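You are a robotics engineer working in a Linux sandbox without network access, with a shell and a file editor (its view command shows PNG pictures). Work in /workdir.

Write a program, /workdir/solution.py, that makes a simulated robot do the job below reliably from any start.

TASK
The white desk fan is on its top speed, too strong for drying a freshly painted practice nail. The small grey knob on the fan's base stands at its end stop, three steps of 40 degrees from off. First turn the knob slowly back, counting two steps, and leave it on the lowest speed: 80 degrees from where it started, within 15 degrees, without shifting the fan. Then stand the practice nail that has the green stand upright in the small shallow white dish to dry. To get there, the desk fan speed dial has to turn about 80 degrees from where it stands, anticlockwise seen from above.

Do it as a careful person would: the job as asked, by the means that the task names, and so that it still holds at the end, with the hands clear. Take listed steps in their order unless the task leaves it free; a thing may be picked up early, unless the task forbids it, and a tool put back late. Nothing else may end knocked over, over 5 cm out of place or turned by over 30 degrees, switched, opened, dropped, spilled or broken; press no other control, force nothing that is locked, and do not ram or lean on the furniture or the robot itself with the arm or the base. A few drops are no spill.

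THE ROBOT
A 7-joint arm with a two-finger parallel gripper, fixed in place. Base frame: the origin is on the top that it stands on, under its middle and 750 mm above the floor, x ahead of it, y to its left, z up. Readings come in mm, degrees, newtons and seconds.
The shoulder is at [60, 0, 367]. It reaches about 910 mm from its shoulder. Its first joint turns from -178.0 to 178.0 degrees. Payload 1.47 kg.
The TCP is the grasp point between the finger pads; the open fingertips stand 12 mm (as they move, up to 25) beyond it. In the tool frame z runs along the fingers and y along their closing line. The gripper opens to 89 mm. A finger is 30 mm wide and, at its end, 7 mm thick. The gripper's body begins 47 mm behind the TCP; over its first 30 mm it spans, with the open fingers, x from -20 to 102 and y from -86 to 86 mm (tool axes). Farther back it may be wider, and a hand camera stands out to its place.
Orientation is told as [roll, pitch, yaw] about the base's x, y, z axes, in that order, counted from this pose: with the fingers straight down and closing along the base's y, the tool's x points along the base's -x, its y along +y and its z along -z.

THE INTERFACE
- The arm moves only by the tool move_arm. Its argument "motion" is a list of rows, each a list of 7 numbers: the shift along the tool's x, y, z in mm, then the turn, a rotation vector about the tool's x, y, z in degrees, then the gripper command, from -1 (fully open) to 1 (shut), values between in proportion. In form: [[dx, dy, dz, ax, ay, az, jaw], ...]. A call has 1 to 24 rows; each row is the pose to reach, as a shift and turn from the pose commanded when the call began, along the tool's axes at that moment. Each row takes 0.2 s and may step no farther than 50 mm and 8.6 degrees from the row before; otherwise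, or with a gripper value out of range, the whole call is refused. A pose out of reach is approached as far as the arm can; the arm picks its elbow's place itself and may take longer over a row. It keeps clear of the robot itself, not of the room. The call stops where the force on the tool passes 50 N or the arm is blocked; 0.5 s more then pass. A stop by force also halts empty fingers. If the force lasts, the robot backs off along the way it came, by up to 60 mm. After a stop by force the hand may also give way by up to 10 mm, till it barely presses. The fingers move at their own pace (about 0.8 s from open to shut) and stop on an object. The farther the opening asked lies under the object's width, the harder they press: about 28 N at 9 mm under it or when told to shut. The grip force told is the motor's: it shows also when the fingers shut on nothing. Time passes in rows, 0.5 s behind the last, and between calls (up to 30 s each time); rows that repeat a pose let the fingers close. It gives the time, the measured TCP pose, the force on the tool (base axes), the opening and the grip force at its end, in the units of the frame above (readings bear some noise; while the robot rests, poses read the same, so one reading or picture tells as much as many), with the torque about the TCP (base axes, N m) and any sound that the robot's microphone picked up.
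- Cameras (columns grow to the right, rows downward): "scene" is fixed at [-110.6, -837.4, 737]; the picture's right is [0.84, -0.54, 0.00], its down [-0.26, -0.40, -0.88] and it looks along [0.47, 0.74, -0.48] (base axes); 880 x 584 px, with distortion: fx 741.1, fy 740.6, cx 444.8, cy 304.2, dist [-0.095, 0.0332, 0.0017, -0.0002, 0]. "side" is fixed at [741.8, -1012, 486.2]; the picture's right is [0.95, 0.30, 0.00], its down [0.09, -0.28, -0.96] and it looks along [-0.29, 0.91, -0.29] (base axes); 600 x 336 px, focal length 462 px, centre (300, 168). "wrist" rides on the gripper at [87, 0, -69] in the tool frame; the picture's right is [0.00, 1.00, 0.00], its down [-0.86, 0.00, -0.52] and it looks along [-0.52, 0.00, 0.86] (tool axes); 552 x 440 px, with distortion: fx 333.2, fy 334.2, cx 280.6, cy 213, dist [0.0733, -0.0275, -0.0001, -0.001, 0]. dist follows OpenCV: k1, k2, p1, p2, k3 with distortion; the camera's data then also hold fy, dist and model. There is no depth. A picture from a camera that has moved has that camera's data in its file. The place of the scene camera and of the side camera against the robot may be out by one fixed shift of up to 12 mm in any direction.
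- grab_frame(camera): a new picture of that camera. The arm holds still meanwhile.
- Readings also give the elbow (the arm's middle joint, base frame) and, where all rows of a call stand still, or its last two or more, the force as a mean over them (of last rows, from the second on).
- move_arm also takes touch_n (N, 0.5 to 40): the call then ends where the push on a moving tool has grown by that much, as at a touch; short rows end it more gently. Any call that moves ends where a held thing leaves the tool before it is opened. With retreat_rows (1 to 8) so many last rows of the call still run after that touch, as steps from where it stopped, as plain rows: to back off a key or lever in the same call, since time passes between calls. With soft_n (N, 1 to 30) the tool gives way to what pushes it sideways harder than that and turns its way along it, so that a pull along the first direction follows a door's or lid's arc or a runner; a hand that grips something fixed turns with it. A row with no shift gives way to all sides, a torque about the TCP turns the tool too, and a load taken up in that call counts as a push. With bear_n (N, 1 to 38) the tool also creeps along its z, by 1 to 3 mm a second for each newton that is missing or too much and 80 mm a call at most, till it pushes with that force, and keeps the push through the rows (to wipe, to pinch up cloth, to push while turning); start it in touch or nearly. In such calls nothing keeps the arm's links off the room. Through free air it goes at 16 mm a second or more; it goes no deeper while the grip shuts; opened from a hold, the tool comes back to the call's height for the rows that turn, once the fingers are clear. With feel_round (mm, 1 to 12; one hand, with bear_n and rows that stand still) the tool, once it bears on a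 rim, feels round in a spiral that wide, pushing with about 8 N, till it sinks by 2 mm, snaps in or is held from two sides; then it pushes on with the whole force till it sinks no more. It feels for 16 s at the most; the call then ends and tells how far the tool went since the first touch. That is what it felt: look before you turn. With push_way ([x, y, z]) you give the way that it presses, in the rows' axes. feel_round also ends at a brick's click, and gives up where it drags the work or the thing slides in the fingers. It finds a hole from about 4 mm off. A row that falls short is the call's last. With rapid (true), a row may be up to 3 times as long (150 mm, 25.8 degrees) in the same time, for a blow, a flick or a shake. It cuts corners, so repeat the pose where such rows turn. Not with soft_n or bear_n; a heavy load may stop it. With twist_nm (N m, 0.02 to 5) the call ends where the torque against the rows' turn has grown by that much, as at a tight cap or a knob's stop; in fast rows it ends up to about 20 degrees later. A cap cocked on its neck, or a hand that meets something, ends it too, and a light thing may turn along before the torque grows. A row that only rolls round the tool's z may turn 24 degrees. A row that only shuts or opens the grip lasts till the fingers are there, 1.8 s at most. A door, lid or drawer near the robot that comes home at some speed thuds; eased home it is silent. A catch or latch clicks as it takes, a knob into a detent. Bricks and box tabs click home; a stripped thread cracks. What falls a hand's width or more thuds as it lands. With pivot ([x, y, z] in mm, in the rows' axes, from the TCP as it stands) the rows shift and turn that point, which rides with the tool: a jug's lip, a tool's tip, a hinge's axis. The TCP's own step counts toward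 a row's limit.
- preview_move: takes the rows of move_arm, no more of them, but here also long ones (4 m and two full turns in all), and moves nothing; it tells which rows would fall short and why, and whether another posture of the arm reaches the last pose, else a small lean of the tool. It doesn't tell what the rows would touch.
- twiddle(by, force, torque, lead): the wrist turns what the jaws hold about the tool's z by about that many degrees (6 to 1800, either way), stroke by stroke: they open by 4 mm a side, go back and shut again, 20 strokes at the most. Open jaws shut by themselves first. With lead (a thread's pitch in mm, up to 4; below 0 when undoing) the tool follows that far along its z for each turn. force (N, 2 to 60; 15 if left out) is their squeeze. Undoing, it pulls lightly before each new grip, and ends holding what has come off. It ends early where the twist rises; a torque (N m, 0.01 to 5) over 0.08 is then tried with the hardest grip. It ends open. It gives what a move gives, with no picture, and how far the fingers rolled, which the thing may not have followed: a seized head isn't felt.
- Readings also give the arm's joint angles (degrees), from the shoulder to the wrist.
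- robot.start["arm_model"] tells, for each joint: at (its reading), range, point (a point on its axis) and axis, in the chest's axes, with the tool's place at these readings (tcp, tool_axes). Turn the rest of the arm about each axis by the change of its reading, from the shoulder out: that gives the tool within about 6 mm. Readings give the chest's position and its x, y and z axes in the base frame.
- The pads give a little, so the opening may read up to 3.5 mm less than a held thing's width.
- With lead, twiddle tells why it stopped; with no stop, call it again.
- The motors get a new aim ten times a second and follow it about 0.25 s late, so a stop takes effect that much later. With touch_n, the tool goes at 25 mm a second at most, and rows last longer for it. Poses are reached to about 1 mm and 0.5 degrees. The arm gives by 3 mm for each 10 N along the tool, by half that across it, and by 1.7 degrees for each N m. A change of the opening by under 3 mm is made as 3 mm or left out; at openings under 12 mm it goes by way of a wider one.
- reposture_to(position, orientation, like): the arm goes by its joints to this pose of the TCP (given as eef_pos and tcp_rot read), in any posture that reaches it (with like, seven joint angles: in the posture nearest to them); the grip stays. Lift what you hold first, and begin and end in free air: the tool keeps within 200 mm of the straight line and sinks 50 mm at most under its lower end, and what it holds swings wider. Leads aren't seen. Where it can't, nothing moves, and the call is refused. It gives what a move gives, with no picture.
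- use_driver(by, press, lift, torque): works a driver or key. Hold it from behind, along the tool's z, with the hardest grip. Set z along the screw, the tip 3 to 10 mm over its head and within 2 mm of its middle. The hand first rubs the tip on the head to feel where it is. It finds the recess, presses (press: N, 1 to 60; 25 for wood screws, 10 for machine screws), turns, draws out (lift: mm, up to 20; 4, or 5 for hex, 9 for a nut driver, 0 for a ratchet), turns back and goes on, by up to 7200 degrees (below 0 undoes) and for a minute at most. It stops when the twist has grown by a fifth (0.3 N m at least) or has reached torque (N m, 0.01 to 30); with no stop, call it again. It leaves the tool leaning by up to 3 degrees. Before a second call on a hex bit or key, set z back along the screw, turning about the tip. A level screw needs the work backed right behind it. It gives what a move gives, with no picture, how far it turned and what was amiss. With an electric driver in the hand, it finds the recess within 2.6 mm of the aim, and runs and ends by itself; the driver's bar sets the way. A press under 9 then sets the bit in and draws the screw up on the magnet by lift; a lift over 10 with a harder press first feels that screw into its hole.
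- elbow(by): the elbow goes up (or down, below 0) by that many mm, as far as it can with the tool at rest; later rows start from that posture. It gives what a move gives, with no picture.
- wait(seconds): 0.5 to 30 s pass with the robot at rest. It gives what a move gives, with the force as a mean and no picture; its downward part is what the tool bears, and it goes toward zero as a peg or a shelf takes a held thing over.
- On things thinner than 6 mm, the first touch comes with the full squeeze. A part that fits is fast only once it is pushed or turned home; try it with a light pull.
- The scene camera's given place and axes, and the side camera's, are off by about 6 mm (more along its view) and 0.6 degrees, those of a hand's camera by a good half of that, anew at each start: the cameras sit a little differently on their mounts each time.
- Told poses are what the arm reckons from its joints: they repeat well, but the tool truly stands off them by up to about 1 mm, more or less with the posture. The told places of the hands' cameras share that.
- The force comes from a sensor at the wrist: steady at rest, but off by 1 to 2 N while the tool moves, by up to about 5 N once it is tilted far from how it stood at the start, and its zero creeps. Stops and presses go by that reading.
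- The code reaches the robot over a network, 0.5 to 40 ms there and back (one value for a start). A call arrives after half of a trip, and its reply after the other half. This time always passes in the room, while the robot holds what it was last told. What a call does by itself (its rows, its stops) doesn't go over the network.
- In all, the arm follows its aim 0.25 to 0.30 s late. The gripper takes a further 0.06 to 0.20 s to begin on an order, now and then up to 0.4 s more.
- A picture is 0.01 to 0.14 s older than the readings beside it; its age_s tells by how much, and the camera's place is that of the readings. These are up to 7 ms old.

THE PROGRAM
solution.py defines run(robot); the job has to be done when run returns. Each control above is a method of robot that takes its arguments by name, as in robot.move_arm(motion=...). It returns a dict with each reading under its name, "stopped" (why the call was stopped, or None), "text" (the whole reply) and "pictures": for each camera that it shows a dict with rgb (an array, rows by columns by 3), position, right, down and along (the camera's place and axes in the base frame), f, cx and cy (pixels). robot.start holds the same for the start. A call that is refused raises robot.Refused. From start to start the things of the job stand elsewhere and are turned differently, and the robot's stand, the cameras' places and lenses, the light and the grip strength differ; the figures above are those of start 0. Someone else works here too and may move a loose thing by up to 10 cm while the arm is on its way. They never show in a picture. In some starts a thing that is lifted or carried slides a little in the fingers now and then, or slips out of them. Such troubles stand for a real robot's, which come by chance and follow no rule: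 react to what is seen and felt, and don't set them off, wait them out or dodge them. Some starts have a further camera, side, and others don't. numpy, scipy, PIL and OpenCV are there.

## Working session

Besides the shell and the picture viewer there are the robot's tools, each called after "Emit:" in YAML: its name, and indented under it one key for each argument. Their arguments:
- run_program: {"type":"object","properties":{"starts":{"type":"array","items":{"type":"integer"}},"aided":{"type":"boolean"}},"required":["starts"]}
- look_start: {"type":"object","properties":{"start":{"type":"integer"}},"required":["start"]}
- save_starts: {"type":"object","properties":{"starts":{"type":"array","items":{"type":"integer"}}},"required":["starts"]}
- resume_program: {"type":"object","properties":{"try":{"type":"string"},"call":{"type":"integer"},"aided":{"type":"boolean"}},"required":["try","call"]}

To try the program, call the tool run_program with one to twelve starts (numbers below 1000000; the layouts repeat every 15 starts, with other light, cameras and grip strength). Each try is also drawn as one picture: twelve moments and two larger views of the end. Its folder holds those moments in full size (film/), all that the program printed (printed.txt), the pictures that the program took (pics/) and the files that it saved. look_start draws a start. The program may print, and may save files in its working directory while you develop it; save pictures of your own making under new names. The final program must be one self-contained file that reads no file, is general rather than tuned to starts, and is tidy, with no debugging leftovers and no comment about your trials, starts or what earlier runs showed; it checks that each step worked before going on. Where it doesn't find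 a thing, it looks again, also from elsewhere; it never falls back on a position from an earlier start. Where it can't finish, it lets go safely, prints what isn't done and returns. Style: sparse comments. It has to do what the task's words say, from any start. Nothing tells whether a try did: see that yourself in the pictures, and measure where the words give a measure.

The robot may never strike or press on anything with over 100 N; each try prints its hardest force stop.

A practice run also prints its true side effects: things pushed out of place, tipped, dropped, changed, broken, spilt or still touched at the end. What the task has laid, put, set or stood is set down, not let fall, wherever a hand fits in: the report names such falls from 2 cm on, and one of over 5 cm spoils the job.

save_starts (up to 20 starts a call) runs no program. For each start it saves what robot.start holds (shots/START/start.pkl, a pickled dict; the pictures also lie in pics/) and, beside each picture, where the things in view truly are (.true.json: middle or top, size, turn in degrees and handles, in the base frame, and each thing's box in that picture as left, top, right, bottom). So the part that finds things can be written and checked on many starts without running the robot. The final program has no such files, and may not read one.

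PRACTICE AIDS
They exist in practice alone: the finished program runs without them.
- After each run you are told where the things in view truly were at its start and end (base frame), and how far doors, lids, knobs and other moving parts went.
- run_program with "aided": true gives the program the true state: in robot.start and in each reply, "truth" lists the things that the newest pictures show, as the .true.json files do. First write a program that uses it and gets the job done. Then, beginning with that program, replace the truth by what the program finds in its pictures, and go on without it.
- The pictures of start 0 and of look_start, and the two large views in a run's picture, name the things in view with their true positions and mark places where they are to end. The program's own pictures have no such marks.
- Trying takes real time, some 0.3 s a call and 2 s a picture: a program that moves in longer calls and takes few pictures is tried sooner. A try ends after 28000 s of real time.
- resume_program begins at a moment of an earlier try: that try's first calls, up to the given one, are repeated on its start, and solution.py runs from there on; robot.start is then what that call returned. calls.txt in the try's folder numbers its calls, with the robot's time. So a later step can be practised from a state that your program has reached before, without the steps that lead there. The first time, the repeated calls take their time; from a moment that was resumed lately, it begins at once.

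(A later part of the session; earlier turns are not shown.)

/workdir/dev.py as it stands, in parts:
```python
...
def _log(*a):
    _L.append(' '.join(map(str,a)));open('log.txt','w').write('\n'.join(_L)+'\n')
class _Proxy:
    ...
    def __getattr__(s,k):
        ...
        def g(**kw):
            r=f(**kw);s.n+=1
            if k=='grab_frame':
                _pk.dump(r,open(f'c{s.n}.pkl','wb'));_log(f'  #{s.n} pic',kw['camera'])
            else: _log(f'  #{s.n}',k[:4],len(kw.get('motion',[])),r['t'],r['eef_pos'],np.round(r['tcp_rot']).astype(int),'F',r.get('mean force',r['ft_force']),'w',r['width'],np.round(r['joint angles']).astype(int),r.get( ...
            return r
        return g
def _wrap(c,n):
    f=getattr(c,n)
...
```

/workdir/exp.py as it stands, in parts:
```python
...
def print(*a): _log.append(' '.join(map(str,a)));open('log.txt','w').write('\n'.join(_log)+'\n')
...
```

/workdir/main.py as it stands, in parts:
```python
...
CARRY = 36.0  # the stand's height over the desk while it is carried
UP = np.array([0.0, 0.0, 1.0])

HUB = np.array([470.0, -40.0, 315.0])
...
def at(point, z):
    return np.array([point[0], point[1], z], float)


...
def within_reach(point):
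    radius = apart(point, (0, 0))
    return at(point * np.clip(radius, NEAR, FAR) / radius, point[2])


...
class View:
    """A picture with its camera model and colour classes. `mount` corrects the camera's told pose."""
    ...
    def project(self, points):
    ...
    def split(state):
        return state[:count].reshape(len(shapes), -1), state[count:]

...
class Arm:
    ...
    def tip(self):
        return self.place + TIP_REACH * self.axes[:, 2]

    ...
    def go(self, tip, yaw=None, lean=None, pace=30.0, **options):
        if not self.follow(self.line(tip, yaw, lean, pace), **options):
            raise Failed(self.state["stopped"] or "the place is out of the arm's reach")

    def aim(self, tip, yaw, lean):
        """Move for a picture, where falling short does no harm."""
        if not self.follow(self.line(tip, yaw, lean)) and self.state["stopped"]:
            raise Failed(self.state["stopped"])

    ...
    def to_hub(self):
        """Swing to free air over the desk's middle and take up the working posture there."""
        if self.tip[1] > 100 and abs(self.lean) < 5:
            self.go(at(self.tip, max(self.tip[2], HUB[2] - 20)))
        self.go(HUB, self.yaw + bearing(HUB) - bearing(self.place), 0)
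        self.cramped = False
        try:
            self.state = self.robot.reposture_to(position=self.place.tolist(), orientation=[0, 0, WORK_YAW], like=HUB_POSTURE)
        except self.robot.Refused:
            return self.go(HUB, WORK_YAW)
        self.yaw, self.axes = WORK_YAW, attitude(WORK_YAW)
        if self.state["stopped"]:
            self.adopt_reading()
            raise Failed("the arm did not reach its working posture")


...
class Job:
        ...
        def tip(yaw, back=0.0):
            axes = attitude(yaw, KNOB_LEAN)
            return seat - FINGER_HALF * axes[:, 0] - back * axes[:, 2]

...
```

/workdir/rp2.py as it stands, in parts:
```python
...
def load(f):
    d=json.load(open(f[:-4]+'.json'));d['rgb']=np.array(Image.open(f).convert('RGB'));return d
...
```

Emit:
resume_program:
  try: "019_start88"
  call: 2

```text
start 88: the program ran to its end; ended at 2 s after 0 calls; force stops 0; side effects: none; picture: runs/022_start88/film.png
truly, at the start (base frame, mm): desk fan speed dial middle [635.0, 303.0, 48.0], turned to 120.0 degrees (shut 0.0, open 120.0); practice nail on a green stand middle [387.0, 188.0, 16.0], turned 112.0 degrees; trinket dish middle [697.0, -24.0, 12.0], turned 175.0 degrees; kettle lid middle [365.0, 436.0, 215.0], turned to -0.0 degrees (shut 0.0, open 82.0); sixty second key middle [167.0, 395.0, 88.0], slid to -0.0 (shut 0.0, open 2.0); kettle middle [393.0, 435.0, 114.0], turned 0.0 degrees; nail lamp plug middle [249.0, 638.0, 180.0], turned 0.0 degrees; kettle plug middle [320.0, 638.0, 180.0], turned 0.0 degrees; nail lamp middle [120.0, 425.0, 44.0], turned 0.0 degrees; kettle base middle [362.0, 435.0, 12.0], turned 0.0 degrees; kettle switch middle [417.0, 338.0, 38.0], turned to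 0.0 degrees (shut 0.0, open 14.0); thirty second key middle [73.0, 395.0, 88.0], slid to -0.0 (shut 0.0, open 2.0); pink gel pot lid middle [287.0, 273.0, 19.0], turned 2.0 degrees; red gel pot lid middle [225.0, 265.0, 19.0], turned -10.0 degrees; pink gel pot middle [287.0, 273.0, 11.0], turned 2.0 degrees; blue gel pot lid middle [349.0, 265.0, 19.0], turned 14.0 degrees
truly, at the end (base frame, mm): desk fan speed dial middle [635.0, 303.0, 48.0], turned to 120.0 degrees (shut 0.0, open 120.0); practice nail on a green stand middle [387.0, 188.0, 16.0], turned 112.0 degrees; trinket dish middle [697.0, -24.0, 12.0], turned 175.0 degrees; kettle lid middle [365.0, 436.0, 215.0], turned to -0.0 degrees (shut 0.0, open 82.0); sixty second key middle [167.0, 395.0, 88.0], slid to -0.0 (shut 0.0, open 2.0); kettle middle [393.0, 435.0, 114.0], turned 0.0 degrees; nail lamp plug middle [249.0, 638.0, 180.0], turned 0.0 degrees; kettle plug middle [320.0, 638.0, 180.0], turned 0.0 degrees; thirty second key middle [73.0, 395.0, 88.0], slid to -0.0 (shut 0.0, open 2.0); nail lamp middle [120.0, 425.0, 44.0], turned 0.0 degrees; kettle switch middle [417.0, 338.0, 38.0], turned to 0.0 degrees (shut 0.0, open 14.0); kettle base middle [362.0, 435.0, 12.0], turned 0.0 degrees; pink gel pot lid middle [287.0, 273.0, 19.0], turned 2.0 degrees; red gel pot lid middle [225.0, 265.0, 19.0], turned -10.0 degrees; blue gel pot lid middle [349.0, 265.0, 19.0], turned 14.0 degrees; pink gel pot middle [287.0, 273.0, 11.0], turned 2.0 degrees
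truly, parts that move: desk fan speed dial turns from 0 (shut) to 120 (open) degrees: 120 at the start, 120 to 120 on the way, 120 at the end; kettle lid turns from 0 (shut) to 82 (open) degrees: -0 at the start, -0 to -0 on the way, -0 at the end; sixty second key slides from 0 (shut) to 2 (open) mm: -0 at the start, -0 to -0 on the way, -0 at the end; kettle switch turns from 0 (shut) to 14 (open) degrees: 0 at the start, 0 to 0 on the way, 0 at the end; thirty second key slides from 0 (shut) to 2 (open) mm: -0 at the start, -0 to -0 on the way, -0 at the end
t: 2.3
eef_pos: [281.1, 403.7, 317.9]
tcp_rot: [-0.5, 0.3, -1.2]
ft_force: [-0.2, 0.5, 1.1]
moment: [-0.04, -0.02, 0.0]
width: 88.7
gripper_force: 0.1
joint angles: [53.8, -0.8, 7.5, 119.2, 0.2, 62.1, -117.6]
elbow: [83.0, 42.9, 660.9]
joints allow a turn about the tool's z of: [290.0, -50.0]
the wrist leant on something, up to 35 N
chest position: [0.2, -0.1, 367.1]
chest axes: [[1.0, 0.0, -0.0001], [0.0, 1.0, 0.0], [0.0001, 0.0, 1.0]]
stops so far: 1
stopped in row 2: the arm was blocked (hand on something outside); the commanded pose is now the measured one
```

```bash
cd /workdir; cp main.py solution.py
```

```text
(no output)
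```

```bash
cd /workdir; python - <<'E'
import pickle,glob,json,re,numpy as np
from PIL import Image
rows={}
for f in glob.glob('shots/*/start.pkl'):
    s=pickle.load(open(f,'rb'));rows[int(f.split('/')[1])]=(s['eef_pos'],s['joint angles'])
for f in glob.glob('runs/0*_start*/pics/000_wrist.json'):
    n=int(re.search(r'start(\d+)',f).group(1))
    if n not in rows:
        p=json.load(open(f))['position'];rows[n]=([round(p[0]+87),round(p[1]),round(p[2]-69)],None)
print(len(rows))
for n,(p,j) in sorted(rows.items(),key=lambda kv:-kv[1][0][1]):
    if p[1]>60: print(n,n%15,p,j)
P=np.array([r[0] for r in rows.values()]);print(P.min(0),P.max(0))
# scene cameras seeing high on the back wall
from main import View
best=[]
for f in glob.glob('shots/*/start.pkl'):
    s=pickle.load(open(f,'rb'))
    for c in ('scene','side'):
        if c in s['pictures']:
            v=View(s['pictures'][c]);uv=v.project([300,500,650]);best.append((uv[1],f,c))
best.sort(reverse=True);print(best[:6])
ims=[Image.fromarray(pickle.load(open(f,'rb'))['pictures'][c]['rgb']).resize((700,460)) for _,f,c in best[:4]]
W=Image.new('RGB',(1400,920))
for i,im in enumerate(ims):W.paste(im,(i%2*700,i//2*460))
W.save('pics/a.png')
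E
```

```text
88
88 13 [279.7, 413.5, 241.5] [55.0, 5.9, 7.1, 124.9, -1.0, 49.3, -117.3]
79 4 [239, 408, 278] None
10 10 [246.1, 405.5, 231.9] [59.3, 3.0, 6.1, 130.3, -0.4, 46.7, -114.4]
76 1 [236, 383, 285] None
11 11 [218.8, 347.7, 218.2] [58.8, -6.9, 6.7, 144.2, 1.2, 42.7, -115.4]
33 3 [333, 343, 258] None
63 3 [399, 323, 250] None
56 11 [296, 317, 287] None
38 8 [231, 316, 219] None
25 10 [433, 311, 303] None
58 13 [325, 303, 220] None
34 4 [445, 296, 280] None
20 5 [446, 294, 292] None
1 1 [266.6, 286.7, 208.9] [47.2, -11.1, 7.1, 150.3, 2.1, 40.8, -127.3]
27 12 [460, 270, 268] None
6 6 [256.9, 267.8, 239.5] [46.6, -19.6, 7.1, 152.0, 3.2, 47.6, -128.9]
53 8 [268, 267, 279] None
42 12 [296, 266, 240] None
51 6 [278, 247, 252] None
80 5 [268, 243, 296] None
49 4 [476, 241, 241] None
89 14 [315, 234, 247] None
85 10 [481, 227, 285] None
54 9 [393, 224, 242] None
87 12 [289, 219, 246] None
45 0 [454, 213, 216] None
66 6 [493, 208, 226] None
67 7 [492, 206, 282] None
74 14 [333, 196, 242] None
82 7 [417, 185, 210] None
21 6 [509, 165, 222] None
69 9 [371, 145, 233] None
60 0 [516, 137, 243] None
30 0 [442, 136, 291] None
47 2 [469, 135, 293] None
75 0 [516, 134, 250] None
52 7 [380, 133, 218] None
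32 2 [360, 133, 234] None
22 7 [372, 129, 240] None
2 2 [364.9, 125.9, 309.9] [55.9, -30.9, -30.1, 144.7, -16.7, 63.6, -143.1]
19 4 [519, 125, 220] None
55 10 [521, 121, 252] None
64 4 [446, 121, 294] None
65 5 [361, 113, 235] None
31 1 [524, 110, 236] None
36 6 [528, 84, 249] None
70 10 [456, 82, 306] None
4 4 [457.5, 69.9, 314.6] [89.1, -38.0, -67.5, 129.2, -36.8, 71.7, -139.8]
50 5 [530, 67, 245] None
[ 218.8 -239.8  208.9] [535.  413.5 318. ]
[(np.float64(-1.7168115021760286), 'shots/2/start.pkl', 'side'), (np.float64(-25.04393999215722), 'shots/0/start.pkl', 'side'), (np.float64(-25.453078060930522), 'shots/1/start.pkl', 'side'), (np.float64(-25.740970677241563), 'shots/9/start.pkl', 'side'), (np.float64(-28.20112038384923), 'shots/0/start.pkl', 'scene'), (np.float64(-29.271894259128032), 'shots/11/start.pkl', 'side')]
```

View /workdir/pics/a.png

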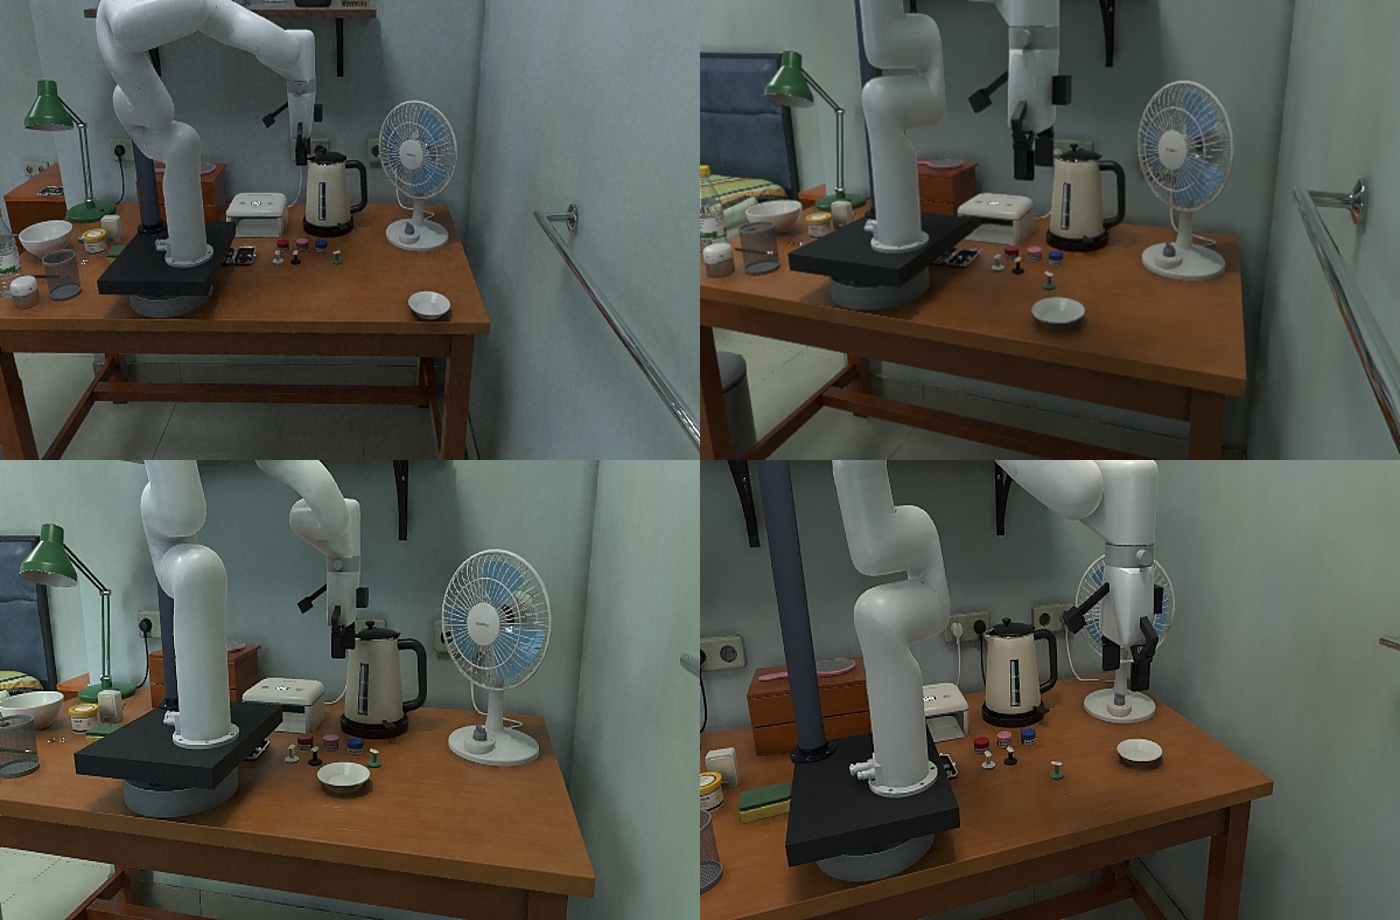

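```bash
cd /workdir; python - <<'E'
s=open('main.py').read()
def rep(a,b):
    global s
    assert s.count(a)==1,(s.count(a),a)
    s=s.replace(a,b)
rep("""            self.go(at(self.tip, max(self.tip[2], HUB[2] - 20)))
""","""            self.aim(at(self.tip, max(self.tip[2], PASSAGE)))
            self.aim(within_reach(self.tip - [0, 100, 0]))
""")
rep('''    def aim(self, tip, yaw, lean):
        """Move for a picture, where falling short does no harm."""''','''    def aim(self, tip, yaw=None, lean=None):
        """A move for which falling short does no harm."""''')
rep("""UP = np.array""","""PASSAGE = 250.0  # the way out from the back of the desk leads over the kettle and under the wall shelf
UP = np.array""")
open('main.py','w').write(s)
d=open('dev.py').read()
if 'leant' not in d:
    d=d.replace("            return r\n        return g\ndef _wrap","            for l in r.get('text','').split('\\n'):\n                if 'leant' in l or 'out of reach' in l: print('  !!',s.n,l[:150]);_log('  !!',l)\n            return r\n        return g\ndef _wrap")
    open('dev.py','w').write(d)
E
grep -n leant dev.py; cat main.py dev.py > solution.py
```

```text
19:                if 'leant' in l or 'out of reach' in l: print('  !!',s.n,l[:150]);_log('  !!',l)
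```

Emit:
save_starts:
  starts: [1001,1002,1003,1004,1005,1006,1007,1008,1009,1010,1011,1012,1013,1014,1015,1016,1017,1018,1019,1020]

```text
shots/1001: start.pkl, pics/000_scene.true.json, pics/000_wrist.true.json, pics/000_side.true.json
shots/1002: start.pkl, pics/000_scene.true.json, pics/000_wrist.true.json, pics/000_side.true.json
shots/1003: start.pkl, pics/000_scene.true.json, pics/000_wrist.true.json, pics/000_side.true.json
shots/1004: start.pkl, pics/000_scene.true.json, pics/000_wrist.true.json, pics/000_side.true.json
shots/1005: start.pkl, pics/000_scene.true.json, pics/000_wrist.true.json, pics/000_side.true.json
shots/1006: start.pkl, pics/000_scene.true.json, pics/000_wrist.true.json, pics/000_side.true.json
shots/1007: start.pkl, pics/000_scene.true.json, pics/000_wrist.true.json, pics/000_side.true.json
shots/1008: start.pkl, pics/000_scene.true.json, pics/000_wrist.true.json, pics/000_side.true.json
shots/1009: start.pkl, pics/000_scene.true.json, pics/000_wrist.true.json, pics/000_side.true.json
shots/1010: start.pkl, pics/000_scene.true.json, pics/000_wrist.true.json, pics/000_side.true.json
shots/1011: start.pkl, pics/000_scene.true.json, pics/000_wrist.true.json, pics/000_side.true.json
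shots/1012: start.pkl, pics/000_scene.true.json, pics/000_wrist.true.json, pics/000_side.true.json
shots/1013: start.pkl, pics/000_scene.true.json, pics/000_wrist.true.json, pics/000_side.true.json
shots/1014: start.pkl, pics/000_scene.true.json, pics/000_wrist.true.json, pics/000_side.true.json
shots/1015: start.pkl, pics/000_scene.true.json, pics/000_wrist.true.json, pics/000_side.true.json
shots/1016: start.pkl, pics/000_scene.true.json, pics/000_wrist.true.json, pics/000_side.true.json
shots/1017: start.pkl, pics/000_scene.true.json, pics/000_wrist.true.json, pics/000_side.true.json
shots/1018: start.pkl, pics/000_scene.true.json, pics/000_wrist.true.json, pics/000_side.true.json
shots/1019: start.pkl, pics/000_scene.true.json, pics/000_wrist.true.json, pics/000_side.true.json
shots/1020: start.pkl, pics/000_scene.true.json, pics/000_wrist.true.json, pics/000_side.true.json
```

Emit:
save_starts:
  starts: [1021,1023,1025,1036,1038,1040,1051,1053,1055,1066,1068,1070,1081,1083,1085,1096,1098,1100,1111,1113]

```text
shots/1021: start.pkl, pics/000_scene.true.json, pics/000_wrist.true.json, pics/000_side.true.json
shots/1023: start.pkl, pics/000_scene.true.json, pics/000_wrist.true.json, pics/000_side.true.json
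shots/1025: start.pkl, pics/000_scene.true.json, pics/000_wrist.true.json, pics/000_side.true.json
shots/1036: start.pkl, pics/000_scene.true.json, pics/000_wrist.true.json, pics/000_side.true.json
shots/1038: start.pkl, pics/000_scene.true.json, pics/000_wrist.true.json, pics/000_side.true.json
shots/1040: start.pkl, pics/000_scene.true.json, pics/000_wrist.true.json, pics/000_side.true.json
shots/1051: start.pkl, pics/000_scene.true.json, pics/000_wrist.true.json, pics/000_side.true.json
shots/1053: start.pkl, pics/000_scene.true.json, pics/000_wrist.true.json, pics/000_side.true.json
shots/1055: start.pkl, pics/000_scene.true.json, pics/000_wrist.true.json, pics/000_side.true.json
shots/1066: start.pkl, pics/000_scene.true.json, pics/000_wrist.true.json, pics/000_side.true.json
shots/1068: start.pkl, pics/000_scene.true.json, pics/000_wrist.true.json, pics/000_side.true.json
shots/1070: start.pkl, pics/000_scene.true.json, pics/000_wrist.true.json, pics/000_side.true.json
shots/1081: start.pkl, pics/000_scene.true.json, pics/000_wrist.true.json, pics/000_side.true.json
shots/1083: start.pkl, pics/000_scene.true.json, pics/000_wrist.true.json, pics/000_side.true.json
shots/1085: start.pkl, pics/000_scene.true.json, pics/000_wrist.true.json, pics/000_side.true.json
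shots/1096: start.pkl, pics/000_scene.true.json, pics/000_wrist.true.json, pics/000_side.true.json
shots/1098: start.pkl, pics/000_scene.true.json, pics/000_wrist.true.json, pics/000_side.true.json
shots/1100: start.pkl, pics/000_scene.true.json, pics/000_wrist.true.json, pics/000_side.true.json
shots/1111: start.pkl, pics/000_scene.true.json, pics/000_wrist.true.json, pics/000_side.true.json
shots/1113: start.pkl, pics/000_scene.true.json, pics/000_wrist.true.json, pics/000_side.true.json
```

Emit:
save_starts:
  starts: [1115,1126,1128,1130,1141,1143,1145,1156,1158,1160,1171,1173,1175,1186,1188,1190,1201,1203,1205,1216]

```text
shots/1115: start.pkl, pics/000_scene.true.json, pics/000_wrist.true.json, pics/000_side.true.json
shots/1126: start.pkl, pics/000_scene.true.json, pics/000_wrist.true.json, pics/000_side.true.json
shots/1128: start.pkl, pics/000_scene.true.json, pics/000_wrist.true.json, pics/000_side.true.json
shots/1130: start.pkl, pics/000_scene.true.json, pics/000_wrist.true.json, pics/000_side.true.json
shots/1141: start.pkl, pics/000_scene.true.json, pics/000_wrist.true.json, pics/000_side.true.json
shots/1143: start.pkl, pics/000_scene.true.json, pics/000_wrist.true.json, pics/000_side.true.json
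shots/1145: start.pkl, pics/000_scene.true.json, pics/000_wrist.true.json, pics/000_side.true.json
shots/1156: start.pkl, pics/000_scene.true.json, pics/000_wrist.true.json, pics/000_side.true.json
shots/1158: start.pkl, pics/000_scene.true.json, pics/000_wrist.true.json, pics/000_side.true.json
shots/1160: start.pkl, pics/000_scene.true.json, pics/000_wrist.true.json, pics/000_side.true.json
shots/1171: start.pkl, pics/000_scene.true.json, pics/000_wrist.true.json, pics/000_side.true.json
shots/1173: start.pkl, pics/000_scene.true.json, pics/000_wrist.true.json, pics/000_side.true.json
shots/1175: start.pkl, pics/000_scene.true.json, pics/000_wrist.true.json, pics/000_side.true.json
shots/1186: start.pkl, pics/000_scene.true.json, pics/000_wrist.true.json, pics/000_side.true.json
shots/1188: start.pkl, pics/000_scene.true.json, pics/000_wrist.true.json, pics/000_side.true.json
shots/1190: start.pkl, pics/000_scene.true.json, pics/000_wrist.true.json, pics/000_side.true.json
shots/1201: start.pkl, pics/000_scene.true.json, pics/000_wrist.true.json, pics/000_side.true.json
shots/1203: start.pkl, pics/000_scene.true.json, pics/000_wrist.true.json, pics/000_side.true.json
shots/1205: start.pkl, pics/000_scene.true.json, pics/000_wrist.true.json, pics/000_side.true.json
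shots/1216: start.pkl, pics/000_scene.true.json, pics/000_wrist.true.json, pics/000_side.true.json
```

```bash
cd /workdir; python - <<'E'
import pickle,glob,json,re,numpy as np
R=[]
for f in glob.glob('shots/1???/start.pkl'):
    s=pickle.load(open(f,'rb'));p=s['eef_pos'];R.append((int(f.split('/')[1]),p,s['joint angles'],s['tcp_rot'],s['width']))
R.sort(key=lambda r:-r[1][1])
for n,p,j,t,w in R:
    if p[1]>230 or p[1]<-170 or abs(j[2])>40: print(n,n%15,np.round(p),'r',round(np.hypot(*p[:2])),np.round(j).astype(int))
print(np.abs([r[3] for r in R]).max(0),min(r[4] for r in R))
E
```

```text
1186 1 [213. 378. 283.] r 434 [  62   -9    6  134    1   55 -113]
1066 1 [154. 377. 316.] r 407 [  69  -15    7  134    2   61 -106]
1014 9 [231. 375. 282.] r 441 [  59   -8    6  133    1   54 -115]
1216 1 [196. 360. 216.] r 410 [  63   -6    6  144    1   42 -111]
1085 5 [247. 348. 285.] r 427 [  54  -12    7  136    2   55 -120]
1040 5 [234. 342. 213.] r 414 [  57   -6    6  144    1   42 -118]
1055 5 [388. 329. 224.] r 509 [  40    7    6  127   -1   46 -134]
1036 1 [415. 325. 237.] r 527 [  34    9    9  122   -2   49 -136]
1008 3 [222. 322. 230.] r 391 [  57  -12    6  148    2   45 -118]
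1171 1 [428. 319. 312.] r 534 [  34    4    7  115   -1   61 -139]
1004 14 [241. 300. 261.] r 385 [  52  -18    7  147    3   51 -123]
1126 1 [300. 289. 232.] r 417 [  45  -10    6  144    1   45 -131]
1017 12 [451. 286. 308.] r 534 [  26    4   11  116   -1   61 -143]
1006 1 [296. 275. 274.] r 404 [  41  -17    8  143    3   54 -133]
1015 10 [333. 264. 209.] r 425 [  38   -6    6  145    1   41 -137]
1113 3 [284. 263. 261.] r 387 [  42  -19    8  148    3   52 -133]
1098 3 [466. 261. 275.] r 534 [  11    6   22  119   -3   55 -145]
1143 3 [432. 260. 230.] r 504 [  16    5   20  129   -2   47 -143]
1111 1 [328. 252. 211.] r 414 [  37   -9    6  147    1   41 -138]
1013 8 [279. 250. 286.] r 375 [  43  -24    5  148    2   57 -133]
1021 1 [476. 242. 290.] r 534 [  11    5   20  118   -2   58 -148]
1130 5 [386. 123. 254.] r 405 [  70  -26  -48  147  -24   54 -140]
1003 13 [450. 105. 275.] r 463 [  91  -28  -70  134  -31   60 -140]
1081 1 [451. 105. 305.] r 463 [  92  -34  -68  130  -34   68 -138]
1070 5 [453.  96. 288.] r 463 [  90  -32  -69  132  -33   64 -140]
1016 11 [527.  93. 238.] r 535 [ -63   39   84  121  -45   63 -137]
1175 5 [527.  90. 257.] r 534 [ -65   38   87  119  -43   65 -138]
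1205 5 [529.  78. 210.] r 535 [ -61   36   77  122  -44   57 -140]
1173 3 [525.  72. 243.] r 530 [ -66   30   81  122  -36   58 -145]
1083 3 [460.  51. 311.] r 463 [  87  -39  -68  130  -38   72 -142]
1019 14 [460.  50. 274.] r 463 [  86  -32  -72  134  -35   62 -145]
1018 13 [533.  38. 256.] r 534 [ -71   31   83  120  -36   61 -149]
1188 3 [462.  22. 260.] r 463 [  86  -37  -76  134  -41   63 -145]
1145 5 [440.  16. 296.] r 440 [ -93   56  113  134  -51   81 -136]
1190 5 [534.   7. 220.] r 534 [ -72   41   82  122  -48   62 -145]
1038 3 [462. -13. 273.] r 462 [  80  -38  -73  133  -41   66 -150]
1068 3 [463. -13. 316.] r 463 [  86   62 -112  126   55   89  134]
1203 3 [463. -15. 309.] r 463 [  86   61 -111  128   55   87  134]
1012 7 [534. -19. 226.] r 534 [ -76   42   84  121  -48   63 -148]
1020 0 [534. -21. 216.] r 535 [ -76   42   82  122  -49   62 -148]
1002 12 [462. -22. 260.] r 463 [  81  -41  -76  134  -44   66 -149]
1201 1 [534. -26. 251.] r 534 [ -79   44   89  119  -49   68 -148]
1141 1 [532. -54. 259.] r 535 [ -83   43   89  119  -47   69 -153]
1051 1 [526. -93. 264.] r 534 [ 65  50 -92 118  52  74 132]
1011 6 [ 465. -101.  261.] r 476 [-61  -7  46 134   7  51 161]
1100 5 [ 522. -114.  231.] r 534 [-119  -48   93  120   53   68  129]
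1115 5 [ 446. -124.  290.] r 463 [-106  -53   72  130   50   78  122]
1005 0 [ 446. -126.  314.] r 463 [-106  -52   69  127   48   81  123]
1023 3 [ 444. -130.  303.] r 463 [-106  -51   71  128   49   79  122]
1053 3 [ 422. -190.  317.] r 463 [-40 -11  12 130   2  61 150]
1025 5 [ 492. -207.  244.] r 534 [-17   8  -9 122   2  50 153]
1128 3 [ 486. -220.  267.] r 534 [-28   6   1 120   0  54 153]
[0.1 0.3 0.2] 88.7
```

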